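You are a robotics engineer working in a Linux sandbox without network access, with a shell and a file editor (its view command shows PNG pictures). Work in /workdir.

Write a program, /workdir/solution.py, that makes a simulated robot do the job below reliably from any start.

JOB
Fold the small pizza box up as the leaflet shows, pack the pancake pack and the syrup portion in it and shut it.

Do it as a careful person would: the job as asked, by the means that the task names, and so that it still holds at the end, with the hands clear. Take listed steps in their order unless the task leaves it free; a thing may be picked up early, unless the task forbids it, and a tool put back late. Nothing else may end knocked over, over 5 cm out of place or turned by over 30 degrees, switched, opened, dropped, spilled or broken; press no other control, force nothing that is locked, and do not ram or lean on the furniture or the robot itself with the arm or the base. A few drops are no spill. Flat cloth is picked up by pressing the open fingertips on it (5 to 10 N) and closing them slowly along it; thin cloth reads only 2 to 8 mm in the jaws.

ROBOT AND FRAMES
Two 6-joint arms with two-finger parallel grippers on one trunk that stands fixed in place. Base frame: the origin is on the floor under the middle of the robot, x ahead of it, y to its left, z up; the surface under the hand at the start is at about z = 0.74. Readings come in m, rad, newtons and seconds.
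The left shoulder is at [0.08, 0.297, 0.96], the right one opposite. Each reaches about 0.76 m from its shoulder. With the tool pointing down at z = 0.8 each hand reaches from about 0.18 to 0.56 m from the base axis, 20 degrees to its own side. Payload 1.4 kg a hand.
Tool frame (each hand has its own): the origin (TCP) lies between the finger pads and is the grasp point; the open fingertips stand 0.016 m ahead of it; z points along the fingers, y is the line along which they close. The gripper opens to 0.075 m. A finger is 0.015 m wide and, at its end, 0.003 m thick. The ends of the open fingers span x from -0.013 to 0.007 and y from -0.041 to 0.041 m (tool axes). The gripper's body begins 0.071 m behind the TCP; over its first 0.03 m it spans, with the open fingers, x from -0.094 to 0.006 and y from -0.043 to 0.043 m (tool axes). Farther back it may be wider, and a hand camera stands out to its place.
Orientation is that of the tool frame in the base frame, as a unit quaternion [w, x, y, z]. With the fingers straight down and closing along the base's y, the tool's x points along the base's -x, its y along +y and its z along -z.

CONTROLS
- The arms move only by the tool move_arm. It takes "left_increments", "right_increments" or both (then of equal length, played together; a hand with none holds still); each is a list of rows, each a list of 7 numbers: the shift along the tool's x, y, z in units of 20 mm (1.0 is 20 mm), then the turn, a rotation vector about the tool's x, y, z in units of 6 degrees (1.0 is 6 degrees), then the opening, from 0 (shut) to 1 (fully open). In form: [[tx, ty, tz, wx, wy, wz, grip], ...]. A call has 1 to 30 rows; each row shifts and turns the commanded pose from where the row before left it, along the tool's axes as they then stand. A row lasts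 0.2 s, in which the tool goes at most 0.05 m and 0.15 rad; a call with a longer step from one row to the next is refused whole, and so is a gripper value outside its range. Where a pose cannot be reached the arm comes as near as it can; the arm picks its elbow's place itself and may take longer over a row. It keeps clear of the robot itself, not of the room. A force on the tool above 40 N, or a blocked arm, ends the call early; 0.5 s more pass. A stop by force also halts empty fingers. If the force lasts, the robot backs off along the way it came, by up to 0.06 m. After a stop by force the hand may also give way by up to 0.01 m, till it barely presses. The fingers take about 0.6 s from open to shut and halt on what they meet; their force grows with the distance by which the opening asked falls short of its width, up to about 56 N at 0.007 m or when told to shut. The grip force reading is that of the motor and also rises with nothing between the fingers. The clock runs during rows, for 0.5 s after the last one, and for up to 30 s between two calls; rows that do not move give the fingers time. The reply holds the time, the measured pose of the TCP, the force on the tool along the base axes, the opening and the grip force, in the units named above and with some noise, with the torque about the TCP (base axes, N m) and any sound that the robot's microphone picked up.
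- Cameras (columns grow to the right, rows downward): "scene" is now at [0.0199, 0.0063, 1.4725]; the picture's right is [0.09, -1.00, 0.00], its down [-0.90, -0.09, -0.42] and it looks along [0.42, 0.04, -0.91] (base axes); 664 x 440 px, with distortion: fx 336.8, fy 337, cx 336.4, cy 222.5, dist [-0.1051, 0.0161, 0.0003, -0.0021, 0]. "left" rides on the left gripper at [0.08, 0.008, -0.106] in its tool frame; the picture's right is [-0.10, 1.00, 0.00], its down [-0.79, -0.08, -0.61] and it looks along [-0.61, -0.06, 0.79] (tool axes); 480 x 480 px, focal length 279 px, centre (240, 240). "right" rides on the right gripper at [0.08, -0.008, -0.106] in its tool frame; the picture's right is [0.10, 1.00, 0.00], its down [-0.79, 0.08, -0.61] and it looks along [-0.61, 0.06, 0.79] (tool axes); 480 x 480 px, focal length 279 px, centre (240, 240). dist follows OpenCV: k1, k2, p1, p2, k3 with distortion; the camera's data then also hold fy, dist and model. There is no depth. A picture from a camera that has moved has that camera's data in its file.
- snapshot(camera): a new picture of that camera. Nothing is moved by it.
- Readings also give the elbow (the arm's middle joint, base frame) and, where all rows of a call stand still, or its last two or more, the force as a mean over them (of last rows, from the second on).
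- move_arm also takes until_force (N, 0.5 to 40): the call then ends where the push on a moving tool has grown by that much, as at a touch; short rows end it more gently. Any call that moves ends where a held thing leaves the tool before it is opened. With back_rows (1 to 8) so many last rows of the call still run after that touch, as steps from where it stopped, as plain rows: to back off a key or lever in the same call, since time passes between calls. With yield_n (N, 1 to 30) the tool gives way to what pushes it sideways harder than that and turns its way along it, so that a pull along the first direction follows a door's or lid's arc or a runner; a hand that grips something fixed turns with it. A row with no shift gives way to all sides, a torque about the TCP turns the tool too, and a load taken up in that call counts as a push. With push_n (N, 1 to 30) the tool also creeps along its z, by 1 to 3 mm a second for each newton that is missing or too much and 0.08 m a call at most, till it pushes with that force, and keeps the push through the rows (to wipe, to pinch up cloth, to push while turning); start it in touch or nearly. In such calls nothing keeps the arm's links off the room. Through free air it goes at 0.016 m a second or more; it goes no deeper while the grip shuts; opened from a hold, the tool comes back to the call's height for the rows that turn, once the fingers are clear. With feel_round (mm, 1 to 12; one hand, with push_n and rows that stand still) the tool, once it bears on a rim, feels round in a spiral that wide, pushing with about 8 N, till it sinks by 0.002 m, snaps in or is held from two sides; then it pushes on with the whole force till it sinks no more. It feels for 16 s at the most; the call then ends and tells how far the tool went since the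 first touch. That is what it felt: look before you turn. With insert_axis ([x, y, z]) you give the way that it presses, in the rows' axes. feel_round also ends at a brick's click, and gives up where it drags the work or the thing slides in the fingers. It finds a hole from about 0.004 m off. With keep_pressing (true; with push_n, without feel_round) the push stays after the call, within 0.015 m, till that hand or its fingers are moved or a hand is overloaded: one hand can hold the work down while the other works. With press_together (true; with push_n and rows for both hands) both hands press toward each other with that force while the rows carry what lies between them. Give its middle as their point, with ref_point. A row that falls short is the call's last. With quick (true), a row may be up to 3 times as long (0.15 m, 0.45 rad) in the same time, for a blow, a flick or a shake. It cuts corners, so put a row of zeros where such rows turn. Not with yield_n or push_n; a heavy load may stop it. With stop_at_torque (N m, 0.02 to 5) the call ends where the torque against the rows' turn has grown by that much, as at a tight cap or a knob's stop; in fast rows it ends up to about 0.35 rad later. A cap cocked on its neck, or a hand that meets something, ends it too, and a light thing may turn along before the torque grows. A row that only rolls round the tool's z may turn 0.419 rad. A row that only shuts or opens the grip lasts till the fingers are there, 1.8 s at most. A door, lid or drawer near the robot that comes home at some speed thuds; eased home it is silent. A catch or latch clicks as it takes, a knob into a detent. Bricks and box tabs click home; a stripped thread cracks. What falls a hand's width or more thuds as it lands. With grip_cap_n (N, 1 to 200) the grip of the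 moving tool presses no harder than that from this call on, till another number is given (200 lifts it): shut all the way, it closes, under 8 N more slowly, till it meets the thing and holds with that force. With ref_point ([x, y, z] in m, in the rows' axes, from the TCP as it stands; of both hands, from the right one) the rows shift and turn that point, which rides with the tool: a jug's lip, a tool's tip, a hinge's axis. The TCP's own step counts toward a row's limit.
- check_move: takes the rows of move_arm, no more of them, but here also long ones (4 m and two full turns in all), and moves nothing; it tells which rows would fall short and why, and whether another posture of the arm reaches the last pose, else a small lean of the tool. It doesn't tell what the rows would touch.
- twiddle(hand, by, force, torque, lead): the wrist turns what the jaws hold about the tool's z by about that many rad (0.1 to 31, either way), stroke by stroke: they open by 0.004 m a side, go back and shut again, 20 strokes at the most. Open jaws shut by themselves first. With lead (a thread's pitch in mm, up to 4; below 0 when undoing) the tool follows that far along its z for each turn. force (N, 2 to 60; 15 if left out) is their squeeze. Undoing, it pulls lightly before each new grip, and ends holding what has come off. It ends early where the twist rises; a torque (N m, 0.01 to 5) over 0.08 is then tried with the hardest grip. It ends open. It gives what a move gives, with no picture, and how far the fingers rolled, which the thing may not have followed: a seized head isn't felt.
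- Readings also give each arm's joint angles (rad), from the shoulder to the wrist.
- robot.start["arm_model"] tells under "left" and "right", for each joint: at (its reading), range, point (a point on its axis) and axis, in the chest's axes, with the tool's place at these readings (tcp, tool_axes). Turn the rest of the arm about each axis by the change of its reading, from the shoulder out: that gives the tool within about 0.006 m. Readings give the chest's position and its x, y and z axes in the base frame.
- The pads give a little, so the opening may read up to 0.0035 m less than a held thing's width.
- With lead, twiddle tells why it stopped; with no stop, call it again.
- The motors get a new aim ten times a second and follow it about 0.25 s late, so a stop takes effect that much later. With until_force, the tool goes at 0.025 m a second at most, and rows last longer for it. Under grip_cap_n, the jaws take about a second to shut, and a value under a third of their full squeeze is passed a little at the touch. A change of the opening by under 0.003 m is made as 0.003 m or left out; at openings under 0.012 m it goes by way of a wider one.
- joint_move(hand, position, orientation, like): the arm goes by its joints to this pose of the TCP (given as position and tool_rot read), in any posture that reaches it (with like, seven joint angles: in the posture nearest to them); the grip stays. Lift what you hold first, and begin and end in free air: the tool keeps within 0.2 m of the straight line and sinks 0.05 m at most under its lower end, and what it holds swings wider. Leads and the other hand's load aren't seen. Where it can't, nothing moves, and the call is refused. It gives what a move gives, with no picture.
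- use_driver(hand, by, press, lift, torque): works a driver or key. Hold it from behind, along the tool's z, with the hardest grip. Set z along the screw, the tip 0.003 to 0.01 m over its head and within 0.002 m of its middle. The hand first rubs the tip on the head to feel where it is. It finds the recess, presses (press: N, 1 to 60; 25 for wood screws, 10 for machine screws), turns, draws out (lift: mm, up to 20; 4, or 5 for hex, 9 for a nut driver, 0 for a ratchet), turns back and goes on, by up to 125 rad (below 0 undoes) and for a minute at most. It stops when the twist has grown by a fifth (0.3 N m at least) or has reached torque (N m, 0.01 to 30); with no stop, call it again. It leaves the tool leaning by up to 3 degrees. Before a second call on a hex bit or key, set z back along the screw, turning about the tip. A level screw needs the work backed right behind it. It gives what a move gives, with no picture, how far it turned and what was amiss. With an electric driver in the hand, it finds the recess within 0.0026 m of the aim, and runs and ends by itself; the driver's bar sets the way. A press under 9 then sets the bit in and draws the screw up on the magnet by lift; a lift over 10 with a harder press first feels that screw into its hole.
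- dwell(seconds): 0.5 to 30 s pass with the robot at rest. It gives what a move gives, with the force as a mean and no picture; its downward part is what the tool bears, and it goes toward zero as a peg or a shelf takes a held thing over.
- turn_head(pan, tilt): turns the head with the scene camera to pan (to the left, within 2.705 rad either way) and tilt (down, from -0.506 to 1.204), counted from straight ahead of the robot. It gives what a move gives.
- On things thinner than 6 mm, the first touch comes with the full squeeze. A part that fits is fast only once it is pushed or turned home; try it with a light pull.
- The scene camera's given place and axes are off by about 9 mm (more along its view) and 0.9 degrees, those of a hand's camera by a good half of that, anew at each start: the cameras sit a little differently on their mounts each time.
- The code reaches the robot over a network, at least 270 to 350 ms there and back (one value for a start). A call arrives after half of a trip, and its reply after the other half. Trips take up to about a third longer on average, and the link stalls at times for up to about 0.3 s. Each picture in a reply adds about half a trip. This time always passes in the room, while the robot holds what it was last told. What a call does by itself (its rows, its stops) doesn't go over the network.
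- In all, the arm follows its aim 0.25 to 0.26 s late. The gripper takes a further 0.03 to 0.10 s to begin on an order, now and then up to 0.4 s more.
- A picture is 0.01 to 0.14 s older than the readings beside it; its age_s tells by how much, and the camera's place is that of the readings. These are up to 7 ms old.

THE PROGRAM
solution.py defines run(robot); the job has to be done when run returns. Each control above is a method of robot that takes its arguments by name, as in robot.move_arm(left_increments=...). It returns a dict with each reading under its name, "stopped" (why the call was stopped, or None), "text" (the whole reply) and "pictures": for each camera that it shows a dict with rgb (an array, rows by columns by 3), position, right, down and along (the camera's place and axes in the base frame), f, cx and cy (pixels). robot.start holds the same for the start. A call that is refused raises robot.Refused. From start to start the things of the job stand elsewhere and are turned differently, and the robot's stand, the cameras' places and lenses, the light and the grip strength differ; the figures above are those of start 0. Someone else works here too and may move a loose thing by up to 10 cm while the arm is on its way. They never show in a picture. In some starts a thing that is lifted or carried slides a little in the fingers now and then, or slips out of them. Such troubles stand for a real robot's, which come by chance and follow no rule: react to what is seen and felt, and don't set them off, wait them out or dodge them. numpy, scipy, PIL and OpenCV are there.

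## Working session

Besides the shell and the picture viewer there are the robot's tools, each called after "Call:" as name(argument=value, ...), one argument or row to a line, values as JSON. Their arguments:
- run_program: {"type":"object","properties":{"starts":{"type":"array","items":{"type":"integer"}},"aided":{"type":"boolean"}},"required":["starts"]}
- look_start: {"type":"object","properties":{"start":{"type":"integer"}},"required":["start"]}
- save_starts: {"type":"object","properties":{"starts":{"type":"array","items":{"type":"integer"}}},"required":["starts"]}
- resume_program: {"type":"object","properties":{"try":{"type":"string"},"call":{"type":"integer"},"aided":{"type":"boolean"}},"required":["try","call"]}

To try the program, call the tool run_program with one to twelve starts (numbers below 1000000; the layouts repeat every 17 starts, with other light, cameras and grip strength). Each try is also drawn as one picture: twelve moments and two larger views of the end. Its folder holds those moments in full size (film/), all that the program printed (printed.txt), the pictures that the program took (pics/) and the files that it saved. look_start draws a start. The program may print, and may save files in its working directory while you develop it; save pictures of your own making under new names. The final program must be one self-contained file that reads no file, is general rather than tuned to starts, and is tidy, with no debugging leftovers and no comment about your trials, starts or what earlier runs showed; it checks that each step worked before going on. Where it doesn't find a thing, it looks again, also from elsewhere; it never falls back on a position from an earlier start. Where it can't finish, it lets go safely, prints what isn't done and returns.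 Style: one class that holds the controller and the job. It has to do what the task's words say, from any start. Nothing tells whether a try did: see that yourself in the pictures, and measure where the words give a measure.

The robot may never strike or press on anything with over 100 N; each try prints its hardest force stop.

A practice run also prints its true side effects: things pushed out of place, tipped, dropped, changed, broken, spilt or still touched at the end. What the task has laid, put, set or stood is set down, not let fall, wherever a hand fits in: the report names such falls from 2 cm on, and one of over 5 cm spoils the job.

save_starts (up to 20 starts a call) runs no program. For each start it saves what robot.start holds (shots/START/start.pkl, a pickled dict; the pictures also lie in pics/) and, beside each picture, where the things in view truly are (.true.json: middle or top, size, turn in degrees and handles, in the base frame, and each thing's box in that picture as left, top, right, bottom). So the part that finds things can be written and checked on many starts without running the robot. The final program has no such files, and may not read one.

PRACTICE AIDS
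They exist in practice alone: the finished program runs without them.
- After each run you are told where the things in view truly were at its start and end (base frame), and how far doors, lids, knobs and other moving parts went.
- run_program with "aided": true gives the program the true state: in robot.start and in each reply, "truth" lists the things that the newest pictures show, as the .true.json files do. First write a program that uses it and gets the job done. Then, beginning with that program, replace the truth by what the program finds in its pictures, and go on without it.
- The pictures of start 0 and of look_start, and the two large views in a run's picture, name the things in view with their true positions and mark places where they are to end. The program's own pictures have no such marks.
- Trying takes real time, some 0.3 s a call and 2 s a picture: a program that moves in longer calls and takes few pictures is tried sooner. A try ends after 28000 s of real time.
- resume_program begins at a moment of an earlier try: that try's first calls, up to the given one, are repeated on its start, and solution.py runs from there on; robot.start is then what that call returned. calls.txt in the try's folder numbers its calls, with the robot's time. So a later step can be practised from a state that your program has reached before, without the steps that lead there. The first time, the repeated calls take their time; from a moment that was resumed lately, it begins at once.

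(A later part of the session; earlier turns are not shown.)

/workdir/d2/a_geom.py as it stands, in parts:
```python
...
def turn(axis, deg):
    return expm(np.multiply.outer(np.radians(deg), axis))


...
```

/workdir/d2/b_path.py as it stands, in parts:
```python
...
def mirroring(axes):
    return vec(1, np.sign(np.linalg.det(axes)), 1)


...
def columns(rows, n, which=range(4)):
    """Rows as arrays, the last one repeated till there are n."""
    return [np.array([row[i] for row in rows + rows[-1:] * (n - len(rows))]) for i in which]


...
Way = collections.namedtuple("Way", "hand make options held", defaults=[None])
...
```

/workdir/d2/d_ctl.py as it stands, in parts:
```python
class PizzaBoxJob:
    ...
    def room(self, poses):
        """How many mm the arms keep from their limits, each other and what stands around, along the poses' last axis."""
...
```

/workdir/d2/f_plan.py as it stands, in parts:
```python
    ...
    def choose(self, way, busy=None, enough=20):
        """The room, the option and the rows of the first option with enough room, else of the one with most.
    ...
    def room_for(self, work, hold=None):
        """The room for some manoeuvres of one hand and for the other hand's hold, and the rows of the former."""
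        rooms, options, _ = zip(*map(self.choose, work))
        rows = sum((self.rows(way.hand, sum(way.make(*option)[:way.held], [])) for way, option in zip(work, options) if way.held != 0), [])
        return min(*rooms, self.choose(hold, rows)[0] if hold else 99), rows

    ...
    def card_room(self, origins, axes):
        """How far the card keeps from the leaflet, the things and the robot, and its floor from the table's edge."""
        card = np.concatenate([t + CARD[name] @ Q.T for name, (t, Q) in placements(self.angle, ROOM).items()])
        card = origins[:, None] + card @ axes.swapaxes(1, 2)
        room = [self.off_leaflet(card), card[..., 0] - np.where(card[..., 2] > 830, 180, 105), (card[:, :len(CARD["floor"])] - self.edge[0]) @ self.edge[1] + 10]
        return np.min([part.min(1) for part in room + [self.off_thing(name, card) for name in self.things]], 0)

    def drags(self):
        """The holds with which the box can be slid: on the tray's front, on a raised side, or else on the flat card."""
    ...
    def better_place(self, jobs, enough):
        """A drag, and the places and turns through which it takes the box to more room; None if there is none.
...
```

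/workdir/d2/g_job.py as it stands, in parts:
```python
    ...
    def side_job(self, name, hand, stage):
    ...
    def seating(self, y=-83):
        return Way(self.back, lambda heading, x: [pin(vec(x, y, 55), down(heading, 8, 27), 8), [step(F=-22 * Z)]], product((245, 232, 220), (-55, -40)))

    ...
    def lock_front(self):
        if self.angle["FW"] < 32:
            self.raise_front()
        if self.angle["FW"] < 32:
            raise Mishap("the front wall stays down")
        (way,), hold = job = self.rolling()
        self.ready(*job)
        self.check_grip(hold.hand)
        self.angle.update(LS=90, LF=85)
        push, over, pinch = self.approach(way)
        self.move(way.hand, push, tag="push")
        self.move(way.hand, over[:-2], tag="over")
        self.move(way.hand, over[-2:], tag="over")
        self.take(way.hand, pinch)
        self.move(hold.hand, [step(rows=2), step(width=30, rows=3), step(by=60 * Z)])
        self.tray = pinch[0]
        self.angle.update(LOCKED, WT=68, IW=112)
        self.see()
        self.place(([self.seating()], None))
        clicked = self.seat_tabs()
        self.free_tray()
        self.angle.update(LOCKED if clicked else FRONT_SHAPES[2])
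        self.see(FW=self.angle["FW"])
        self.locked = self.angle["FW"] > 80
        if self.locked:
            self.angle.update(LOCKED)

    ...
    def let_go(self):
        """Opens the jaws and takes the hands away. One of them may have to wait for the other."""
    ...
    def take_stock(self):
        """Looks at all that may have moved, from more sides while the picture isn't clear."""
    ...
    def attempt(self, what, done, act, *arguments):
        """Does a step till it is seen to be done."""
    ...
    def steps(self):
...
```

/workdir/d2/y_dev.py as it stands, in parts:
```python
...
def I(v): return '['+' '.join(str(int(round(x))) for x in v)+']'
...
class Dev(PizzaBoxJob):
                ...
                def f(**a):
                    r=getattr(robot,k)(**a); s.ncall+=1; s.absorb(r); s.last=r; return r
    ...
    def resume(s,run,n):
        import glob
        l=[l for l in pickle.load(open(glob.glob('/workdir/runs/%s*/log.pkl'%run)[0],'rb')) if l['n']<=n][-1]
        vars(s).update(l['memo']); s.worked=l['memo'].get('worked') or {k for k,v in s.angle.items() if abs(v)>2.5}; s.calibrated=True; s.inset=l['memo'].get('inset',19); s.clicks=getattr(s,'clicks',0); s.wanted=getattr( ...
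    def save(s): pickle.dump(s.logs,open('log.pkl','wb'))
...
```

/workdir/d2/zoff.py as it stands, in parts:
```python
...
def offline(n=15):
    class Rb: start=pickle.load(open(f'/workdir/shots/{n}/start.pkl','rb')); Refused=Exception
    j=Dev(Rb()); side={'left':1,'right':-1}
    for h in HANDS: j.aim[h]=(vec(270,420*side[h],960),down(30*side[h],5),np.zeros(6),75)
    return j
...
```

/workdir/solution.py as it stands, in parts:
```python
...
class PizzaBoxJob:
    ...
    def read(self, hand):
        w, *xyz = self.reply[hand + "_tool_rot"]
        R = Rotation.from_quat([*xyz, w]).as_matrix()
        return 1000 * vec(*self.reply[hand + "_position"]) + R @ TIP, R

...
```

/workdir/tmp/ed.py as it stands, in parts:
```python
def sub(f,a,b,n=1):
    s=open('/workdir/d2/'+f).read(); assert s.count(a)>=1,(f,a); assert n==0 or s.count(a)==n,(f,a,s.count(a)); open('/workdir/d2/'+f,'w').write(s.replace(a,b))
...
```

```bash
cd /workdir; cat d2/c_vision.py; cat d2/zoff.py; cat tmp/ed.py; cat d2/e1.py d2/e2.py d2/b.sh d2/x.sh; cat tmp/p1.py tmp/p1b.py tmp/pp.sh
```

```text
# ---- Pictures. A view is a picture's lens and colour maps with the camera's true place p and axes R.
def given_pose(picture):
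    u, _, v = np.linalg.svd(np.c_[picture["right"], picture["down"], picture["along"]])
    return 1000 * vec(*picture["position"]), u @ v


def project(view, points):
    """Pixels of points in the room; far outside the picture for those that the camera can't see."""
    x, y, z = np.moveaxis((points - view["p"]) @ view["R"], -1, 0)
    x, y = x / np.maximum(z, 15), y / np.maximum(z, 15)
    k1, k2, p1, p2, k3 = view.get("dist", [0] * 5)
    r = np.minimum(x * x + y * y, 2.5)
    d = 1 + r * (k1 + r * (k2 + r * k3))
    u = view["f"] * (x * d + 2 * p1 * x * y + p2 * (r + 2 * x * x)) + view["cx"] - 0.5
    v = view.get("fy", view["f"]) * (y * d + p1 * (r + 2 * y * y) + 2 * p2 * x * y) + view["cy"] - 0.5
    return np.where((z > 15)[..., None], np.stack([u, v], -1), -1e4)


def pick(image, pixels, outside=np.nan):
    flat = np.float32(pixels).reshape(-1, pixels.shape[-2], 2)
    values = [cv2.remap(np.float32(image), part, None, cv2.INTER_LINEAR, borderValue=outside) for part in np.array_split(flat, 1 + len(flat) // 30000)]
    return np.concatenate(values).reshape(pixels.shape[:-1])


def paint(view, solids):
    """The pixels covered by convex solids, each given by points on it."""
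    mask = np.zeros(view["rgb"].shape[:2], np.uint8)
    for points in solids:
        pixels = project(view, points)
        pixels = pixels[np.abs(pixels).max(1) < 5e3]
        if len(pixels) > 2:
            cv2.fillConvexPoly(mask, cv2.convexHull(np.int32(8 * pixels + 0.5)), 1, shift=3)
    return mask


def develop(view, hidden):
    """Adds the maps: log brightness, warmth of colour, brown (1) against grey (-1) with 0 for unknown, and contrast."""
    rgb = cv2.GaussianBlur(np.float32(view["rgb"]), (0, 0), 0.7)
    light, tint = np.log(rgb.mean(2) + 4), (rgb[..., 0] - rgb[..., 2]) / (rgb.sum(2) + 30)
    grey = (tint < 0.1) & (light > np.percentile(light, 40)) & (hidden == 0)
    cast, level = (np.median(tint[grey]), np.median(light[grey])) if grey.any() else (0, light.mean())
    brown = np.clip((tint - cast - 0.095) / 0.04, -1, 1)
    dark = cv2.morphologyEx(np.uint8((light < level - 0.75) & (brown < 0)), cv2.MORPH_OPEN, np.ones((4, 4)))
    unknown = cv2.dilate(dark, np.ones((5, 5))) | hidden
    contrast = np.log(cv2.GaussianBlur(sum(part ** 2 for part in np.gradient(light)), (0, 0), 0.8 if view["name"] == "scene" else 1.8) + 1e-6) / 2
    contrast -= np.percentile(contrast[(brown > 0) | grey & (tint > cast)], 60)
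    view.update(light=light, tint=np.where(unknown, np.nan, tint - cast), brown=np.where(unknown, 0, brown), hidden=hidden,
                contrast=np.where(cv2.dilate(unknown, np.ones((3, 3))), np.nan, contrast))
    return view


BALL = unit(np.array(list(itertools.product((-1, 0, 1), repeat=3)), float))
CUBE = np.array(list(itertools.product((-1, 1), repeat=3)), float)
FINGER = np.array([(x, y, z) for z, xs, ys in ((1, (-9, 7), (-1.5, 5)), (-85, (-60, 9), (-1.5, 32))) for x in xs for y in ys], float)
PALM = vec(-42, 0, -104) + CUBE * (50, 50, 17)
FINGERTIP = vec(5.3, 1.6, -0.5)  # the corner that a hand's camera sees uppermost, from the jaw's face


def edging(outline, gap=6):
    """Points along an outline, in the middle of the card's thickness, and the outward direction at each."""
    corners, points = np.c_[outline, np.full(len(outline), 1.5)], []
    for a, b in zip(corners, np.roll(corners, -1, 0)):
        n = int(np.linalg.norm(b - a) / gap)
        points += [(a + (b - a) * (i + 0.5) / n, unit(np.cross(b - a, Z))) for i in range(n)]
    return np.array(points).swapaxes(0, 1)


def fences(outline):
    """Eight lines (a, b, c) round an outline, with a x + b y + c below zero inside."""
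    corners = cv2.convexHull(np.float32(outline))[:, 0]
    out = unit(np.roll(corners, -1, 0) - corners)[:, ::-1] * (1, -1)
    return np.resize(np.c_[out, -(out * corners).sum(1)], (8, 3))


def lineage(name):
    return [name] + lineage(PANELS[name][0]) if PANELS[name][0] else []


CREASES = list(PANELS)[1:]
EDGES = {name: edging(panel[3]) for name, panel in PANELS.items()}
SLABS = {name: np.array([p + z * Z for p in np.r_[EDGES[name][0][::4], np.c_[panel[3], np.full(len(panel[3]), 1.5)]] for z in (-1.5, 1.5)])
         for name, panel in PANELS.items()}
HANGS_ON = np.array([[crease in lineage(name) for crease in CREASES] for name in PANELS for _ in EDGES[name][0]])
LEAST, MOST = dict(LID=-20, FL=-20, IW=-20), dict(IW=115)  # how far creases are bent at rest, where not from -3 to 95
# Shapes that the front wall and the lid may have sprung into.
LOCKED = dict(FW=90, WT=82, IW=98, RS=89, LS=89, RF=90, LF=90)
FRONT_SHAPES = [dict(FW=42, WT=5, IW=24), dict(FW=46, WT=25, IW=45), dict(FW=50, WT=42, IW=62, RS=77, LS=77, RF=76, LF=76), LOCKED]
LID_SHAPES = [dict(BW=wall, LID=lid) for wall, lid in ((12, 8), (30, 8), (12, 35), (32, 30), (52, 30), (30, 60), (55, 55), (40, 88), (80, 30), (87, 52), (89, 86))]
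FENCES = np.array([fences(panel[3]) for panel in PANELS.values()])
FLAT_EDGE, FLAT_OUT = (np.concatenate(part) for part in zip(*EDGES.values()))


def free_edges(gap):
    """Which points of the panels' edges have no card this far beside them in the flat blank."""
    return (FENCES @ ((FLAT_EDGE + gap * FLAT_OUT) * (1, 1, 0) + Z).T).max(1).min(0) > 0


CUT = free_edges(0.8)


def slabs(box, angle):
    return [t + SLABS[name] @ Q.T for name, (t, Q) in placements(angle, box).items()]


def rim(placed):
    """The points along the panels' edges in the room, the outward directions there, and the panels' normals."""
    return [np.concatenate(part) for part in zip(*[
        (t + EDGES[name][0] @ Q.T, EDGES[name][1] @ Q.T, np.tile(Q[:, 2], (len(EDGES[name][0]), 1))) for name, (t, Q) in placed.items()])]


def unhidden(view, placed, points):
    """Which of the points no panel hides from the camera."""
    shifts, axes = map(np.array, zip(*placed.values()))
    eye, local = ((p - shifts[:, None]) @ axes - 1.5 * Z for p in (view["p"], points))
    share = eye[..., 2:] / (eye[..., 2:] - local[..., 2:] + 1e-9)
    hit = eye + share * (local - eye)
    between = (share[..., 0] > 0) & ((1 - share[..., 0]) * np.linalg.norm(local - eye, axis=-1) > 5)
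    return ~(between & (((hit + Z) @ FENCES.swapaxes(1, 2)).max(-1) < 0)).any(0)


def outline_gaps(view, box, angle, span):
    """How many pixels farther out than expected the card's edges lie in the picture.

    On the outline this goes by where the brown ends, and in front of other card by the contrast of the cut edge.
    Returns the points, the outward directions in the picture, the gaps, which points should show on the outline,
    and a weight for each.
    """
    placed = placements(angle, box)
    middle, out, normal = rim(placed)
    sight = view["p"] - middle
    points = middle - normal * np.sign((sight * out).sum(1) * (sight * normal).sum(1))[:, None]
    pixels = project(view, points)
    across = unit(project(view, points + np.cross(normal, out)) - pixels)[:, ::-1] * (1, -1)
    across *= np.sign(((project(view, points + out) - pixels) * across).sum(1))[:, None]
    covered = pick(paint(view, slabs(box, angle)), pixels[:, None] + across[:, None] * vec(2.5, 4.5)[:, None], 1).max(1) > 0.3
    offsets = np.arange(-span - 2, span + 2.01, 0.5)
    line = across[:, None] * offsets[:, None]
    tint, contrast = pick(view["tint"], pixels[:, None] + line), pick(view["contrast"], project(view, middle)[:, None] + line)
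    profile = np.nan_to_num(np.where(covered[:, None], 0.03 * contrast[:, 2:-2], tint[:, :-4] - tint[:, 4:]))
    offsets = offsets[2:-2]
    peak = (profile * (1 - 0.3 * np.abs(offsets) / span)).argmax(1)
    height = profile[np.arange(len(profile)), peak]
    share = np.maximum(profile - height[:, None] * np.where(covered, 0.8, 0.5)[:, None], 0) * (np.abs(offsets - offsets[peak, None]) < 2.1)
    known = np.isfinite(tint[:, len(offsets) // 2 - 2:][:, :9]).all(1)
    weight = known * (height > 0.03) * np.where(covered, 0.3 * (CUT & unhidden(view, placed, middle)), 1)
    return np.where(covered[:, None], middle, points), across, share @ offsets / (share.sum(1) + 1e-9), known & ~covered, weight


def evidence(views, box, angle, crease):
    """How well the views bear out the cut edges of all that hangs on a crease."""
    placed, mine = placements(angle, box), HANGS_ON[:, CREASES.index(crease)]
    points, out, _ = (part[mine] for part in rim(placed))
    score = 0
    for view in views:
        contrast = np.nan_to_num(np.clip(pick(view["contrast"], project(view, points[None]))[0] - 0.9, -0.6, 1))
        grey = np.minimum(pick(view["brown"], project(view, (points - 4 * out)[None]), 0)[0], 0)
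        score += contrast @ (CUT[mine] & unhidden(view, placed, points)) + 2 * grey.sum()
    return score


def misfit(view, box, angle):
    """The brown that joins the box's picture but lies outside it, and the grey inside it, as a share of its area."""
    mask, margin = paint(view, slabs(box, angle)), np.ones((5, 5) if view["name"] == "scene" else (11, 11))
    brown = np.where(view["clutter"], 0, view["brown"])
    labels = cv2.connectedComponents(np.uint8(brown > 0.5) | mask)[1]
    stray = np.isin(labels, labels[mask > 0]) & (cv2.dilate(mask, margin) == 0)
    return (stray.sum() + (brown[cv2.erode(mask, margin) > 0] < -0.5).sum()) / max(mask.sum(), 100 * margin.size)


def align(views, box, angle, spread, spans):
    """Fits the box's place, its crease angles and the cameras' poses to the outlines in the views.

    `spread` holds how far each may be off: under "box" and under a camera's name (mm, degrees), under a crease's
    name in degrees. Returns the box, the angles, the share of the outline that fits, and the fit's information.
    """
    sigma = [np.r_[[spread.get("box", (0, 0))[0]] * 2, np.radians([spread.get("box", (0, 0))[1]] + [spread.get(c, 0) for c in CREASES])]]
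    sigma += [np.r_[[spread[v["name"]][0]] * 3, [np.radians(spread[v["name"]][1])] * 3, 0.4] for v in views]
    sigma, angle = np.concatenate(sigma) + 1e-6, dict(angle)
    moved, n = np.zeros(len(sigma)), 3 + len(CREASES)
    for span in spans:
        placed, rows, gaps, trust, seen = placements(angle, box), [], [], [], 0
        for i, view in enumerate(views):
            size = 1 if view["name"] == "scene" or len(views) == 1 else 2
            points, across, gap, visible, weight = outline_gaps(view, box, angle, span * size)
            found = weight > 0
            points, across, local = points[found], across[found], (points[found] - view["p"]) @ view["R"]
            pull = view["f"] / local[:, 2:] * np.c_[across, -(across * local[:, :2]).sum(1) / local[:, 2]] @ view["R"].T
            J = np.zeros((len(points), len(sigma)))
            J[:, :3] = np.c_[pull[:, :2], np.cross(points - box[0], pull)[:, 2]]
            for j, crease in enumerate(CREASES):
                (t, Q), (_, point, out, _) = placed[crease], PANELS[crease]
                J[:, 3 + j] = np.cross(points - t - Q @ vec(*point, 1.5), pull) @ np.cross(Q @ out, Q[:, 2]) * HANGS_ON[found, j]
            J[:, n + 7 * i:n + 7 * i + 7] = np.c_[-pull, -np.cross(points - view["p"], pull), visible[found]]
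            rows.append(J / size)
            gaps.append((gap - visible * moved[n + 7 * i + 6])[found] / size)
            trust.append(weight[found])
            seen += visible.sum()
        J, gap, trust, change, scale = np.concatenate(rows), np.concatenate(gaps), np.concatenate(trust), 0 * moved, max(0.6, span / 5)
        for wide in (3, 1.5, 1, 1):
            weight = 0.25 * trust / (scale ** 2 + ((gap - J @ change) / wide) ** 2)
            information = J.T @ (J * weight[:, None])
            change = np.linalg.solve(information + np.diag(sigma ** -2), J.T @ (weight * gap) - moved / sigma ** 2)
        moved += change
        box = box[0] + vec(*change[:2], 0), expm(change[2] * Z) @ box[1]
        angle.update({c: angle[c] + np.degrees(d) for c, d in zip(CREASES, change[3:])})
        for view, d in zip(views, change[n:].reshape(-1, 7)):
            view.update(p=view["p"] + d[:3], R=expm(d[3:6]) @ view["R"])
    return box, angle, (np.abs(gap - J @ change)[trust == 1] < 1.5).sum() / max(seen, 40), information


def swivel(view, box):
    """Turns a roughly known camera till the flat blank is brown just inside its outline and grey just outside."""
    local = (box[0] + np.stack([FLAT_EDGE - 9 * FLAT_OUT, FLAT_EDGE + 9 * FLAT_OUT])[:, free_edges(9)] @ box[1].T - view["p"]) @ view["R"]
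    turns = expm(np.radians(list(itertools.product(np.arange(-13.5, 14, 1.5), np.arange(-13.5, 14, 1.5), np.arange(-9, 10, 3)))))
    inner, outer = (pick(view["brown"], project(dict(view, p=0, R=np.eye(3)), ring @ turns), 0) for ring in local)
    view["R"] = view["R"] @ turns[(inner - outer).sum(1).argmax()]


def fingertip(light, guess):
    """The pixel of a dark finger's tip."""
    u, v = np.int32(guess) - 32
    patch = cv2.resize(np.exp(light[v:v + 64, u:u + 64]), None, fx=4, fy=4, interpolation=cv2.INTER_CUBIC)
    _, labels, stats, _ = cv2.connectedComponentsWithStats(np.uint8(patch < (np.percentile(patch, 2) + np.median(patch)) / 2))
    rows, columns = np.nonzero(labels == 1 + stats[1:, cv2.CC_STAT_AREA].argmax())
    top = rows < rows.min() + 12
    return vec(u, v) + (vec(columns[top].mean(), rows[top].mean()) + 0.5) / 4 - 0.5


PITCH = 4.0
PLAN = np.mgrid[0:900:PITCH, -720:720:PITCH, TABLE:TABLE + 1][..., 0].transpose(1, 2, 0)


def match(view, image, solids, pose, reach, turns):
    """The score and the pose at which convex solids on the table cover a map best, within reach of a pose."""
    plan, best = pick(image, project(view, PLAN), 0), (-9, pose)
    allowed = np.linalg.norm(PLAN - pose[0], axis=-1) < reach
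    for axes in turn(Z, turns) @ pose[1]:
        rays = [pose[0] + solid @ axes.T - view["p"] for solid in solids]
        shadows = [(view["p"] - pose[0] + ray * (TABLE - view["p"][2]) / np.minimum(ray[:, 2:], -60))[:, 1::-1] / PITCH for ray in rays]
        half = min(200, int(max(np.abs(part).max() for part in shadows)) + 6)
        shape = np.zeros((2 * half + 1,) * 2, np.uint8)
        for part in shadows:
            cv2.fillConvexPoly(shape, cv2.convexHull(np.int32(8 * (part + half) + 0.5)), 1, shift=3)
        rim = cv2.dilate(shape, np.ones((7, 7))) - shape
        score = np.where(allowed, cv2.filter2D(plan, -1, np.float32(shape / shape.sum() - rim / rim.sum()) / 2, borderType=cv2.BORDER_CONSTANT), -9)
        if score.max() > best[0]:
            best = score.max(), (PLAN.reshape(-1, 3)[score.argmax()], axes)
    return best


def find_edge(view):
    """A point of the table's near edge and the direction from there across the table."""
    reach, heading = (a.ravel() for a in np.meshgrid(np.arange(130, 420, 4.0), np.arange(-30, 30.1, 1)))
    axes = turn(Z, heading)
    light = np.where(view["hidden"], np.nan, view["light"])
    line = lambda ahead: pick(light, project(view, (reach[:, None] * X + TABLE * Z + ahead * axes[..., 0])[:, None]
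                                             + np.linspace(-360, 360, 40)[:, None] * axes[:, None, :, 1]))
    best = np.nan_to_num(np.clip(line(7) - line(-7), -0.5, 0.5)).sum(1).argmax()
    return vec(reach[best], 0, TABLE), axes[best, :, 0]


def find_leaflet(view):
    """The middle, the axes and the half sizes of the leaflet, a light sheet with brown drawings that leans back."""
    half, length, lean = 210, 297, turn(Y, 27)
    light = np.where(view["hidden"] | (view["brown"] > 0.5), np.nan, view["light"])
    rim = [(y * Y, lean @ Z, -X) for y in np.linspace(-half, half, 16)[1:-1]]
    rim += [(side * half * Y + s * lean @ Z, -side * Y, side * Y) for side in (1, -1) for s in np.linspace(10, 200, 8)]
    inner, outer = np.array([(p + 7 * a, p + 7 * b) for p, a, b in rim]).swapaxes(0, 1)
    face = np.array([y * Y + s * lean @ Z for y in np.linspace(-170, 170, 6) for s in (45, 125, 200)])
    drawings = cv2.blur(np.float32(view["brown"] > 0), (25, 25))
    best = vec(660, 50, 0)
    for reach, gap in ((vec(240, 300, 36), vec(8, 15, 3)), (vec(10, 20, 4), vec(2, 4, 1))):
        poses = best + np.array(list(itertools.product(*[np.arange(-r, r + 0.1, g) for r, g in zip(reach, gap)])))
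        axes = turn(Z, poses[:, 2])
        at = lambda image, points: pick(image, project(view, (poses * (1, 1, 0) + TABLE * Z)[:, None] + points @ axes.swapaxes(1, 2)))
        score = np.nan_to_num(np.clip(at(light, inner) - at(light, outer), -0.2, 0.2)).mean(1) / 0.2
        score += np.nan_to_num(np.minimum(at(drawings, face), 0.1)).mean(1) * 5
        best = poses[score.argmax()]
    axes = turn(Z, best[2]) @ lean
    return vec(*best[:2], TABLE) + axes @ vec(15, 0, length / 2), axes, vec(15, half, length / 2)


# The things to pack: their sizes, and points on their skins.
SIZES = {"pancake pack": vec(115, 52, 22), "syrup portion": vec(48, 48, 18)}
SKINS = {"pancake pack": (CUBE + Z) * (56, 25, 10),
         "syrup portion": np.concatenate([turn(Z, np.arange(0, 360, 30)) @ point for point in (vec(24, 0, 18), vec(20, 0, 0))])}
# Their places in the box, and the headings of the hand that sets them there.
BERTHS = {"pancake pack": (vec(-28, 6, 0), (90, -90)), "syrup portion": (vec(38, 6, 0), (180, 0))}
# offline job object
import glob,pickle
src=''.join(open(f).read() for f in sorted(glob.glob('/workdir/d2/[a-y]_*.py')))
exec(compile(src,'src','exec'),globals())
def out(*a): pass
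def offline(n=15):
    class Rb: start=pickle.load(open(f'/workdir/shots/{n}/start.pkl','rb')); Refused=Exception
    j=Dev(Rb()); side={'left':1,'right':-1}
    for h in HANDS: j.aim[h]=(vec(270,420*side[h],960),down(30*side[h],5),np.zeros(6),75)
    return j
def replay(l,j=None):
    "the job as it stood at a logged look, and that view"
    keep=j is not None
    j=j or offline(15)
    if not keep: 
        m=pickle.loads(pickle.dumps(l['memo']))
        if 'tr' not in m: m['tr']=m.pop('things'); m['angle'].pop('floor')
        vars(j).update(m); j.worked=m.get('worked') or {k for k,v in j.angle.items() if abs(v)>2.5}
    j.reply=l['r']
    class Rb:
        def snapshot(_,camera): return dict(pictures={camera:l['pic']})
    j.robot=Rb(); return j,PizzaBoxJob.look(j,l['cam'])
def sub(f,a,b,n=1):
    s=open('/workdir/d2/'+f).read(); assert s.count(a)>=1,(f,a); assert n==0 or s.count(a)==n,(f,a,s.count(a)); open('/workdir/d2/'+f,'w').write(s.replace(a,b))
def between(f,a,b,new):
    s=open('/workdir/d2/'+f).read(); i=s.index(a); k=s.index(b,i+1) if b else len(s); open('/workdir/d2/'+f,'w').write(s[:i]+new+s[k:])
def experiment(j):
    j.let_go()
    for s in j.steps(): j.attempt(*s)
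def experiment(j):
    j.resume(*RES); j.inset=19; j.let_go(); j.take_stock()
    for s in j.steps()[4:6]: j.attempt(*s)
#!/bin/bash
cd /workdir; cat d2/[a-y]_*.py d2/$1.py > solution.py; python3 -c "import ast;ast.parse(open('solution.py').read())"
#!/bin/bash
# x.sh eN run call : build an experiment that resumes there
cd /workdir; cat d2/[a-y]_*.py d2/$1.py > solution.py; echo "RES=('$2',$3)" >> solution.py; python3 -c "import ast;ast.parse(open('solution.py').read())"
import sys,time
exec(open('/workdir/d2/zoff.py').read())
L=pickle.load(open('/workdir/tmp/layouts.pkl','rb')); upto=int(sys.argv[1])
for n in map(int,sys.argv[2:]) if len(sys.argv)>2 else L:
    j=offline(n); vars(j).update(L[n]); res=[]; t0=time.time()
    j.note=lambda *a:None
    def place(tag,*jobs):
        if len(res)>=upto: return
        f=j.better_place(jobs,12)
        if f: j.box=f[1][-1],turn(Z,f[2][-1])@j.box[1]
        ms=[round(j.room_for(*job)[0]) for job in jobs]; work,hold=jobs[np.argmax(ms)]; mi=mirroring(j.box[1]); A=mi[:,None]*j.box[1]; why=''
        if max(ms)<5:
            for w in work+[hold]*bool(hold):
                m,_,rows=j.choose(w); r=j.room({w.hand:columns(rows,0)}); why+='%s%d,'%(min(r,key=r.get)[1][:3] if m<5 else '',m)
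        res.append('%s%s%s:%d%s'%(tag,'fb'[work[0].hand==j.back] if len(jobs)>1 else '','(%d,%d,%d)'%(*(j.box[0]*mi)[:2],round(np.degrees(np.arctan2(A[1,0],A[0,0]))%360)) if f else '',max(ms),'['+why+']' if why else ''))
    for name in sorted(('RS','LS'),key=lambda name:-min(12,max(j.room_for(*j.side_job(name,h,'fold'))[0] for h in HANDS))):
        place(name+'l',*[j.side_job(name,h,'lift') for h in (j.back,j.front)]); j.angle[name]=22
        place(name,*[j.side_job(name,h,'fold') for h in (j.back,j.front)]); j.angle[name]=76
    place('fe',j.ear_job(['RF','LF'])); j.angle.update(RF=72,LF=72)
    place('be',j.ear_job(['RB','LB'])); j.angle.update(RB=72,LB=72)
    if upto>6: exec(open('/workdir/tmp/p1b.py').read())
    print(n,' '.join(res),'%.0fs'%(time.time()-t0),flush=True)
way,lift,hold=j.front_ways(); place('fl',([lift,way],None)); j.angle.update(IW=20); place('fr',([way],hold)); j.angle.update(FW=42,IW=23,RS=66,LS=66)
place('roll',j.rolling()); (w,),h=j.rolling(); j.tray=w.make(42)[2][0]; j.angle.update(RS=88,LS=88,RF=90,LF=90,FW=90,WT=70,IW=110,RB=66,LB=66)
def stay(path): j.aim[j.front]=j.rows(j.front,path)[-1]
place('seat',([j.seating()],None)); j.tray=None; j.angle.update(WT=90,IW=90)
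way,lift,ears=j.back_ways(); place('bl',([lift,way],None)); j.angle.update(FL=22); place('back',([way],ears)); j.angle.update(BW=26,LID=2,FL=5,RB=83,LB=83)
place('shove',([j.shoving()],j.ridge_hold())); j.angle.update(BW=40,LID=21); j.tray=dict(tray_grip(15)[0],**tray_grip(15)[1],width=0)
place('RW',([j.wing('RW')],None)); j.angle.update(RW=68,BW=37); place('LW',([j.wing('LW')],None)); j.angle.update(LW=68,BW=35); place('FL',([j.flap()],None)); j.angle.update(FL=55,BW=33,LID=19)
place('pack',([j.putting(o) for o in j.things]+list(j.closing_ways()),None)); j.tray=None
for name in list(j.things):
    j.wanted=name; res.append('%s%s'%(name[:3],[round(j.choose(j.fetching(name,h))[0]) for h in HANDS])); del j.things[name]
place('close',(list(j.closing_ways()),j.ridge_hold()))
cd /workdir; python3 tmp/p1.py $1 11 15 2 0 1 10 13 16 > tmp/o1 2>&1 & 
python3 tmp/p1.py $1 3 4 5 6 7 8 9; wait; cat tmp/o1
```

```bash
cd /workdir; cat > tmp/e1.py <<'EOF'
exec(open('tmp/ed.py').read())
sub('g_job.py','self.locked = self.angle["FW"] > 80','self.locked = bool(self.angle["FW"] > 80)')
sub('y_dev.py',"s.calibrated=True; s.inset","s.calibrated=True; s.locked=bool(s.locked); s.inset")
EOF
python3 tmp/e1.py; cat > d2/e2.py <<'EOF'
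def experiment(j):
    j.resume(*RES); j.let_go(); j.take_stock()
    for s in j.steps()[FROM:]: j.attempt(*s)
EOF
cat > d2/x.sh <<'EOF'
#!/bin/bash
# x.sh eN run call from : build an experiment that resumes there
cd /workdir; cat d2/[a-y]_*.py d2/$1.py > solution.py; echo "RES=('$2',$3); FROM=${4:-0}" >> solution.py; python3 -c "import ast;ast.parse(open('solution.py').read())"
EOF
ls runs | tail -14; for s in 0 7; do echo "--- $s"; awk '/== locking/,/== raising/' runs/115_start$s/out.txt | cut -c1-190 | grep -vE "^(travel|nip|ease)" | head -60; done
```

```text
111_start15
111_start2
111_start3
112_start1
113_start15
114_start15
115_start0
115_start1
115_start4
115_start5
115_start6
115_start7
115_start8
115_start9
--- 0
  # == locking the front wall 200
  # place -13 -> 20 cost 11 [1 1 4]
  # choose 7
drag[206] r[92 39 35] e[1 -1 4] F[0 0 -1] w2/56 | box[399 170] y146 RS72 LS72 RF68 LF68 RB63 LB63  
slide[207] r[88 38 34] e[-3 -2 3] F[-1 1 -5] w2/56 | box[422 196] y178 RS71 LS72 RF68 LF68 RB63 LB63  
   see[211] box[422 196] y178 RS71 LS72 RF68 LF68 RB63 LB63 sh0.97 
plant[216] l[3 -158 0] e[3 0 -1] F[1 6 -19] w66/11 | box[422 199] y178 RS71 LS72 RF68 LF68 RB63 LB63  
roll[218] l[-1 -160 46] e[-1 0 0] F[-1 -1 0] w74/0 | box[420 191] y178 RS71 LS72 RF68 LF67 RB62 LB62 IW16  
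   see[220] box[420 191] y178 RS71 LS72 RF68 LF67 RB62 LB62 IW16 sh1.00 
  # place 9 -> 20 cost 3 [ 2 -5  2]
drag[226] r[91 9 34] e[-1 -1 3] F[0 -1 -1] w2/56 | box[420 191] y178 RS70 LS72 RF68 LF67 RB62 LB62 IW16  
slide[227] r[86 9 33] e[-6 -1 3] F[0 2 -2] w2/56 | box[467 68] y-166 RS70 LS72 RF68 LF67 RB62 LB62 IW16  
   see[230] box[467 68] y-166 RS70 LS72 RF68 LF67 RB62 LB62 IW16 sh0.99 
hold[234] r[1 73 1] e[1 1 -2] F[2 0 -18] | box[467 68] y-166 RS70 LS72 RF68 LF67 RB62 LB62 IW16  
take[239] l[0 -159 32] e[0 0 -1] F[1 -1 -2] w2/56 | box[467 67] y-166 RS70 LS72 RF68 LF67 RB62 LB62 WT12 IW46  
rise[240] l[-2 -71 93] e[-2 -2 4] F[-1 3 2] w2/56 | box[467 68] y-166 t2 z0.744 RS65 LS66 RF86 LF86 RB62 LB62 FW83 WT6 IW27  
   see[245] box[466 68] y-166 RS65 LS66 RF68 LF68 RB62 LB62 FW40 WT2 IW23 sh0.93 
  # place -483 -> 19 cost 4 [-2  3 -6]
drag[250] r[94 39 32] e[0 -1 2] F[0 0 -1] w2/56 | box[465 68] y-166 RS65 LS66 RF68 LF68 RB62 LB62 FW40 WT2 IW23  
slide[251] r[92 41 31] e[-2 1 1] F[2 -1 -4] w2/56 | box[427 139] y146 RS65 LS66 RF68 LF68 RB62 LB62 FW40 WT2 IW23  
   see[255] box[427 139] y146 RS65 LS66 RF68 LF68 RB62 LB62 FW40 WT2 IW23 sh0.92 
hold[260] r[-82 51 29] e[0 1 -3] F[0 -1 -10] w2/56 | box[428 139] y146 RS65 LS89 RF68 LF85 RB62 LB62 FW36 WT2 IW23  
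push[265] l[80 -64 65] e[3 5 -1] F[1 2 -1] w75/1 | box[428 139] y146 RS64 LS89 RF96 LF90 RB62 LB62 FW90 WT7 IW31  
over[266] l[76 -62 26] e[2 -7 -2] F[1 -2 -2] w70/0 | box[434 140] y143 RS89 LS90 RF89 LF89 RB62 LB62 FW87 WT77 IW66  
over[267] l[41 -82 32] e[2 2 2] F[-2 -1 -2] w40/0 | box[436 142] y143 RS88 LS90 RF89 LF89 RB62 LB62 FW86 WT73 IW62  
take[268] l[42 -85 28] e[3 -3 16] F[-9 -1 -14] w9/56 | box[435 138] y144 RS88 LS90 RF90 LF90 RB62 LB62 FW90 WT70 IW110  
   see[272] box[441 138] y146 RS88 LS90 RF90 LF90 RB62 LB62 FW90 WT69 IW111 sh0.99 ERR  MOVED12
  # place -242 -> -23 cost 11 [-1 -3 -1]
slide[274] l[36 -89 29] e[-14 -12 17] F[0 3 -6] w9/22 r[-2 3 1] | box[441 59] y140 RS88 LS88 RF90 LF90 RB62 LB62 FW90 WT69 IW111  
   see[276] box[441 59] y140 RS88 LS88 RF90 LF90 RB62 LB62 FW90 WT69 IW111 sh1.00 ERR  MOVED20
  # place -77 -> -20 cost 10 [ 0 -1 -1]
slide[277] l[52 -75 28] e[-13 -7 16] F[-2 0 -6] w9/22 r[-1 3 1] | box[437 32] y132 RS88 LS88 RF90 LF90 RB62 LB62 FW90 WT68 IW112  
  # choose -19
  # MISHAP there is no room
   see[282] box[434 38] y133 RS76 LS84 RF76 LF89 RB62 LB62 FW84 WT40 IW62 BW2 sh0.93 ERR RF+16 IW+72
  # place -91 -> 13 cost 19 [-2  7  3]
drag[286] r[89 39 33] e[0 -1 2] F[0 0 -1] w2/56 | box[433 39] y133 RS75 LS74 RF75 LF75 RB62 LB62 FW50 WT40 IW62  
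slide[287] r[86 40 31] e[-3 0 0] F[1 1 -3] w2/56 | box[397 210] y156 RS74 LS74 RF74 LF73 RB62 LB62 FW48 WT40 IW62  
   see[291] box[397 211] y157 RS74 LS74 RF73 LF73 RB62 LB62 FW48 WT40 IW62 sh0.92 
hold[296] r[-81 52 31] e[1 2 -2] F[1 2 -11] w2/56 | box[398 211] y156 RS74 LS90 RF73 LF87 RB62 LB62 FW48 WT40 IW62  
push[301] l[63 -83 39] e[-4 -2 8] F[-2 2 -1] w46/0 | box[402 210] y155 RS92 LS90 RF90 LF90 RB62 LB62 FW90 WT43 IW62  
over[302] l[45 -66 39] e[6 3 3] F[-2 4 -5] w37/2 | box[400 209] y156 RS83 LS90 RF93 LF90 RB62 LB62 FW90 WT35 IW83  
over[303] l[44 -71 36] e[6 2 5] F[0 1 -1] w29/4 | box[401 210] y157 RS85 LS90 RF90 LF90 RB62 LB62 FW89 WT40 IW98  stopped in row 6 (left hand): the held thing left the tool; the comman
take[305] l[44 -80 20] e[5 2 8] F[-6 -2 -17] w8/56 | box[401 209] y157 RS88 LS91 RF90 LF90 RB62 LB62 FW90 WT68 IW112  
  # place -356 -> -35 cost 14 [ 1 -6 -2]
slide[312] l[35 -86 20] e[-7 -3 8] F[-1 2 -6] w9/23 | box[436 57] y141 RS88 LS90 RF90 LF90 RB62 LB62 FW90 WT67 IW112  
   see[314] box[436 57] y141 RS88 LS89 RF90 LF90 RB62 LB62 FW90 WT67 IW112 sh1.00 ERR  MOVED13
  # place -68 -> -18 cost 13 [ 0 -1 -1]
slide[315] l[45 -77 20] e[-7 0 8] F[-2 0 -6] w9/23 | box[434 29] y134 RS88 LS88 RF90 LF90 RB62 LB62 FW90 WT67 IW113  
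  # choose -17
  # MISHAP there is no room
   see[322] box[427 32] y136 RS76 LS76 RF76 LF90 RB62 LB62 FW51 WT40 IW62 sh0.95 ERR RF+19 IW+74
  # place -70 -> 16 cost 20 [-1  6  3]
drag[326] r[90 40 33] e[0 0 2] F[1 -1 -1] w2/56 | box[427 32] y136 RS75 LS74 RF75 LF75 RB62 LB62 FW50 WT40 IW62  
slide[327] r[88 38 32] e[-1 -2 0] F[0 2 -3] w2/56 | box[407 184] y160 RS73 LS72 RF73 LF72 RB62 LB62 FW48 WT39 IW61  
   see[331] box[406 184] y160 RS72 LS72 RF72 LF72 RB62 LB62 FW48 WT39 IW61 sh0.96 ERR RF+7
   see[335] box[406 184] y160 RS72 LS72 RF72 LF72 RB62 LB62 FW48 WT39 IW61 sh0.96 ERR RF+5
  tight {'r reach': -12}
hold[336] r[-81 53 25] e[1 3 -7] F[1 3 -11] w2/56 | box[408 185] y159 RS72 LS89 RF72 LF87 RB62 LB62 FW48 WT39 IW61  
   see[340] box[408 184] y159 RS72 LS90 RF72 LF87 RB62 LB62 FW48 WT39 IW61 sh0.97 ERR RF+5
--- 7
  # == locking the front wall 201
  # place 9 -> 20 cost 1 [-2  0  1]
drag[206] l[89 -11 32] e[-1 -1 0] F[-1 -1 1] w2/56 | box[441 94] y139 RS73 LS73 RF68 LF68 RB66 LB66  
slide[207] l[90 -12 31] e[-1 -2 -1] F[0 1 -4] w2/56 | box[403 94] y147 RS73 LS73 RF68 LF68 RB66 LB66  
   see[210] box[403 94] y147 RS72 LS73 RF68 LF68 RB66 LB66 sh1.00 
plant[214] l[1 -158 -3] e[1 -1 -4] F[0 3 -18] w65/10 | box[404 97] y147 RS72 LS73 RF68 LF68 RB66 LB66  
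roll[216] l[0 -160 43] e[0 -1 -2] F[2 -1 0] w75/0 | box[414 63] y148 RS72 LS73 RF68 LF68 RB66 LB66 IW7  
   see[218] box[414 63] y148 RS72 LS73 RF68 LF68 RB66 LB66 IW7 sh0.97 ERR  MOVED32
plant[220] l[0 -157 -3] e[0 0 -4] F[0 3 -17] w67/10 | box[415 65] y149 RS72 LS73 RF68 LF68 RB66 LB66 IW7  
roll[222] l[-1 -161 44] e[-1 -2 -2] F[1 1 1] w75/0 | box[425 41] y148 RS72 LS73 RF68 LF68 RB66 LB66 IW16  
   see[224] box[425 41] y148 RS72 LS73 RF68 LF68 RB66 LB66 IW16 sh0.96 ERR  syr19 MOVED24
   see[228] box[425 41] y148 RS72 LS73 RF68 LF68 RB66 LB66 IW16 sh0.96 ERR  syr19
hold[229] r[0 76 2] e[0 4 -1] F[1 -1 -18] | box[425 41] y148 RS72 LS73 RF68 LF68 RB66 LB66 IW16  
   see[233] box[425 41] y148 RS72 LS73 RF68 LF68 RB66 LB66 IW16 sh0.96 ERR  syr19
take[234] l[-2 -162 31] e[-2 -3 -3] F[1 1 -3] w2/28 | box[425 41] y148 RS72 LS73 RF68 LF68 RB65 LB66 WT12 IW46  
rise[235] l[-1 -72 90] e[-1 -3 1] F[0 2 1] w2/28 | box[425 41] y148 t1 z0.743 RS66 LS66 RF87 LF87 RB65 LB66 FW85 WT5 IW27  
   see[240] box[425 42] y148 RS66 LS66 RF68 LF68 RB65 LB66 FW41 IW22 sh0.97 ERR  syr19
   see[244] box[425 42] y148 RS66 LS66 RF68 LF68 RB65 LB66 FW41 IW22 sh0.97 ERR  syr19
hold[245] r[-81 50 31] e[1 0 -1] F[0 2 -11] w2/56 | box[428 42] y147 RS66 LS89 RF68 LF84 RB65 LB66 FW36 IW22  
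   see[249] box[428 42] y147 RS66 LS89 RF68 LF84 RB65 LB66 FW36 IW22 sh0.96 ERR  syr19
push[250] l[80 -66 65] e[5 4 -2] F[-2 1 -1] w75/0 | box[428 42] y147 RS65 LS89 RF95 LF90 RB65 LB66 FW90 WT5 IW29  
over[251] l[80 -63 24] e[6 -7 -5] F[1 -3 -3] w69/0 | box[433 42] y145 RS89 LS90 RF89 LF89 RB65 LB66 FW87 WT84 IW61  
over[252] l[41 -82 30] e[2 2 0] F[-2 0 -1] w40/1 | box[436 44] y145 RS89 LS90 RF89 LF89 RB65 LB66 FW87 WT79 IW58  
take[253] l[42 -86 27] e[3 -4 15] F[-8 0 -16] w8/56 | box[435 41] y146 RS88 LS90 RF90 LF90 RB65 LB66 FW90 WT70 IW110  
   see[257] box[439 41] y148 RS88 LS90 RF90 LF90 RB65 LB66 FW90 WT70 IW110 sh0.96 ERR  syr25
  # place -97 -> 5 cost 14 [-2 -2 -1]
slide[259] l[35 -87 27] e[-13 -10 15] F[-2 3 -8] w9/22 r[-1 3 1] | box[420 -13] y142 RS88 LS88 RF90 LF90 RB65 LB66 FW90 WT70 IW110  
   see[261] box[420 -13] y142 RS88 LS88 RF90 LF90 RB65 LB66 FW90 WT70 IW110 sh0.97 ERR  MOVED21
  # place -4 -> 19 cost 5 [-4  1  2]
  tight {'l plate': -12}
slide[262] l[26 -93 29] e[-38 -23 17] F[2 1 -7] w9/22 r[1 6 0] | box[366 13] y157 t3 z0.746 RS88 LS88 RF90 LF90 RB65 LB66 FW90 WT69 IW111 [('left hand out of reach, a', "row 13 (row 13: the 
  # MISHAP the box is stuck
   see[266] box[346 57] y161 RS77 LS86 RF77 LF77 RB65 LB65 FW50 WT43 IW60 sh0.96 ERR LF+18 MOVED46
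   see[270] box[346 57] y161 RS77 LS77 RF77 LF77 RB65 LB65 FW50 WT43 IW60 sh0.99 ERR LF+18
hold[271] r[-81 52 33] e[1 2 0] F[1 1 -12] w2/56 | box[348 57] y161 RS76 LS89 RF75 LF86 RB65 LB65 FW48 WT43 IW60  
push[276] l[72 -89 39] e[5 -8 8] F[-5 4 -5] w46/0 | box[350 57] y160 RS87 LS90 RF89 LF89 RB65 LB65 FW84 WT48 IW58  
over[277] l[48 -67 34] e[9 2 -2] F[1 1 -2] w38/2 | box[348 56] y161 RS84 LS90 RF89 LF90 RB65 LB65 FW88 WT45 IW82  
over[278] l[48 -70 28] e[10 3 -4] F[-1 3 -6] w29/2 | box[348 56] y161 RS86 LS90 RF89 LF90 RB65 LB65 FW88 WT49 IW97  
take[279] l[47 -82 21] e[8 0 9] F[-9 0 -23] w8/56 | box[348 55] y161 RS88 LS90 RF90 LF90 RB65 LB65 FW90 WT71 IW110  
  # place 1 -> 17 cost 4 [-1 -1  0]
  tight {'l plate': -3}
slide[285] l[21 -101 21] e[-18 -17 9] F[-3 3 -15] w9/24 | box[363 42] y162 RS88 LS90 RF90 LF90 RB65 LB65 FW90 WT72 IW108 [('left hand out of reach, a', "row 5 (row 5: the arm would meet the 
  # MISHAP the box is stuck
   see[290] box[343 67] y162 RS77 LS87 RF77 LF77 RB65 LB65 FW50 WT43 IW60 sh0.96 ERR LF+18 MOVED40
  # place 6 -> 20 cost 1 [ 1  0 -1]
   see[294] box[343 67] y162 RS77 LS77 RF77 LF77 RB65 LB65 FW50 WT43 IW60 sh1.00 ERR LF+19
drag[295] r[-87 11 32] e[1 1 1] F[0 0 -1] w2/56 | box[345 67] y162 RS75 LS78 RF75 LF77 RB65 LB65 FW49 WT43 IW60  
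slide[296] r[-88 10 32] e[0 0 0] F[-2 -1 -2] w2/56 | box[363 70] y155 RS75 LS78 RF75 LF77 RB65 LB65 FW48 WT43 IW60  
   see[299] box[363 70] y155 RS75 LS75 RF74 LF74 RB65 LB65 FW48 WT43 IW60 sh0.99 ERR LF+22
   see[302] box[363 70] y155 RS75 LS75 RF74 LF74 RB65 LB65 FW48 WT43 IW60 sh0.99 ERR LF+22
hold[303] r[-79 50 31] e[2 0 -2] F[0 0 -8] w2/56 | box[365 70] y155 RS74 LS89 RF74 LF86 RB65 LB65 FW48 WT42 IW59  
push[308] l[68 -84 38] e[1 -3 7] F[-3 3 -4] w47/0 | box[367 69] y154 RS91 LS90 RF90 LF90 RB65 LB65 FW90 WT48 IW59  
over[309] l[48 -67 36] e[9 3 0] F[1 3 -4] w37/2 | box[365 68] y155 RS84 LS90 RF90 LF90 RB65 LB65 FW89 WT40 IW83  
over[310] l[49 -69 26] e[10 4 -5] F[1 0 -1] w30/1 | box[365 68] y155 RS86 LS90 RF89 LF90 RB65 LB65 FW88 WT57 IW91  
take[311] l[49 -81 22] e[10 1 10] F[-8 -1 -22] w8/56 | box[365 67] y155 RS88 LS90 RF90 LF90 RB65 LB65 FW90 WT69 IW111  
  # place -8 -> 15 cost 1 [-1 -2  0]
slide[317] l[27 -90 22] e[-12 -5 10] F[-1 3 -11] w9/23 r[-1 3 0] | box[370 17] y156 RS88 LS89 RF90 LF90 RB65 LB65 FW90 WT70 IW110  
   see[319] box[370 17] y156 RS88 LS89 RF90 LF90 RB65 LB65 FW90 WT70 IW110 sh0.99 ERR  MOVED25
  # choose 4
seat[324] r[-39 -81 53] e[1 2 -2] F[0 0 -7] | box[370 17] y156 RS88 LS88 RF90 LF90 RB65 LB65 FW90 WT70 IW110  
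```

```bash
cd /workdir; d2/x.sh e2 115_start5 363 10; cat > tmp/dg.py <<'EOF'
import sys,time
exec(open('/workdir/d2/zoff.py').read())
def load(run,n):
    l=[l for l in pickle.load(open('/workdir/runs/%s/log.pkl'%run,'rb')) if l['n']<=n][-1]
    j=offline(15); vars(j).update(pickle.loads(pickle.dumps(l['memo']))); j.reply=l['r']; j.note=lambda *a:print('   #',*a); return j
def where(j):
    mi=mirroring(j.box[1]); A=mi[:,None]*j.box[1]
    return '(%d,%d,%d)'%(*(j.box[0]*mi)[:2],round(np.degrees(np.arctan2(A[1,0],A[0,0]))%360))
def why(j,work,hold):
    o=''; rows_=j.room_for(work)[1]
    for w in work+[hold]*bool(hold):
        m,opt,rows=j.choose(w,rows_ if w is hold else None); r=j.room({w.hand:columns(rows,0)}); o+=' | %s %d %s %s'%(w.hand[0],m,opt,{k[1][:5]:int(v) for k,v in r.items() if v<15})
    return o+' card %d'%j.card_room(j.box[0][None],j.box[1][None])[0]
def tryplace(j,*jobs,enough=12):
    b=j.box; f=j.better_place(jobs,enough)
    if f: j.box=f[1][-1],turn(Z,f[2][-1])@j.box[1]
    for job in jobs: print('  ',where(j),why(j,*job))
    j.box=b
EOF
cat > tmp/t1.py <<'EOF'
exec(open('/workdir/tmp/dg.py').read())
for run,n in (('115_start0',272),('115_start7',257)):
    j=load(run,n); print(run,where(j),{k:I(v[0]) for k,v in j.things.items()},'edge',I(j.edge[0]),'leaf',I(j.leaflet[0]))
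    hold=Way(j.front,lambda:[[j.tray]],[()])
    tryplace(j,([j.seating()],None)); tryplace(j,([j.seating()],hold))
    j.things={}; tryplace(j,([j.seating()],hold))
j=load('115_start1',61); print(where(j),{k:I(v[0]) for k,v in j.things.items()},'edge',I(j.edge[0]),'leaf',I(j.leaflet[0]),{k:int(v) for k,v in j.angle.items() if abs(v)>2})
print([ (d.hand,d.options) for d in j.drags()])
for stage in('lift','fold'): tryplace(j,*[j.side_job('RS',h,stage) for h in (j.back,j.front)])
EOF
OMP_NUM_THREADS=1 python3 tmp/t1.py; grep -vE "^travel" runs/115_start1/out.txt | cut -c1-170 | head -40
```

```text
115_start0 (438,134,146) {'pancake pack': '[308 456 740]', 'syrup portion': '[252 -356 740]'} edge [358 0 740] leaf [642 196 866]
   # place -242 -> -23 cost 11 [-1 -3 -1]
   (418,59,138)  | r -23 (220, -40) {'reach': -23, 'strai': -19} card -20
   # place -242 -> -23 cost 11 [-1 -3 -1]
   (418,59,138)  | r -23 (220, -40) {'reach': -23, 'strai': -19} | l 35 () {} card -20
   # place -242 -> -23 cost 11 [-1 -3 -1]
   (418,59,138)  | r -23 (220, -40) {'reach': -23, 'strai': -19} | l 35 () {} card -20
115_start7 (432,44,148) {'pancake pack': '[452 484 740]', 'syrup portion': '[320 -252 740]'} edge [214 0 740] leaf [736 -62 866]
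   # place -97 -> 5 cost 14 [-2 -2 -1]
   (392,-5,140)  | r 5 (232, -55) {'strai': 5} card 0
   # place -97 -> 5 cost 14 [-2 -2 -1]
   (392,-5,140)  | r 5 (232, -55) {'strai': 5} | l 48 () {} card 0
   # place -97 -> 20 cost 3 [-3 -4  2]
   (372,-55,164)  | r 30 (232, -40) {} | l 33 () {} card 68
(303,-14,198) {'pancake pack': '[432 232 740]', 'syrup portion': '[328 -400 740]'} edge [294 0 740] leaf [618 36 866] {'LS': 72}
[('left', [('LS', -10, -15)]), ('left', [('LS', -40, -28)])]
   (303,-14,198)  | r -37 (array([82., 62.,  0.]), array([[-0.,  1.,  0.],
       [ 1.,  0., -0.],
       [-0.,  0., -1.]])) {'joint': 5, 'plate': -9, 'force': -28, 'edge': -37} card -93
   (303,-14,198)  | l -40 (array([82., 62.,  0.]), array([[-0., -1.,  0.],
       [-1.,  0.,  0.],
       [-0.,  0., -1.]])) {'plate': -6, 'force': -14, 'edge': -40} card -93
   (303,-14,198)  | r -39 (array([82., 62.,  0.]), array([[-0.,  1.,  0.],
       [ 1.,  0., -0.],
       [-0.,  0., -1.]])) {'joint': -8, 'plate': -33, 'force': -39, 'edge': -30} card -93
   (303,-14,198)  | l -38 (array([82., 62.,  0.]), array([[-0., -1.,  0.],
       [-1.,  0.,  0.],
       [-0.,  0., -1.]])) {'plate': -38, 'force': -36, 'edge': -33} card -93
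  # == finding the things 2
  # found pan [-189 -191 0] sT0.75 
  # found syr [90 387 0] sT0.76 
gauge [11 1 0] chi2 1.0 19
  # == folding the first side up 45
plant[49] l[-101 -63 2] e[-4 -1 1] F[5 0 -21] w64/14 | box[299 -8] y-164   
roll[51] l[-103 -62 42] e[-3 0 -4] F[2 -1 2] w75/0 | box[289 -13] y-162 LS19  
   see[53] box[289 -13] y-162 LS19 sh0.99 
take[57] l[-101 62 30] e[-8 0 -4] F[2 -2 -4] w6/21 | box[282 -15] y-163 LS51  
fold[58] l[-55 62 26] e[0 0 1] F[-2 1 -9] w2/53 | box[293 -14] y-163 LS138 LF-4 LB-4  
   see[61] box[292 -14] y-163 LS73 sh0.99 
  # == folding the second side up 61
  # choose -37
  # MISHAP there is no room
   see[63] box[292 -14] y-163 LS73 sh0.98 
  # choose -37
  # MISHAP there is no room
   see[64] box[292 -14] y-163 LS73 sh0.99 
  # choose -37
  # MISHAP there is no room
   see[65] box[292 -14] y-163 LS73 sh0.99 
  # choose -37
  # MISHAP there is no room
   see[66] box[292 -14] y-163 LS73 sh0.98 
  # choose -37
  # MISHAP there is no room
   see[67] box[292 -14] y-163 LS73 sh0.99 
UNFINISHED folding the second side up failed again and again
END robot 169 s, real 233 s, cpu 55 s, calls 67
```

Call:
run_program(
  starts=[],
)

```text
refused: 1 to 12 whole numbers below 1000000
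```

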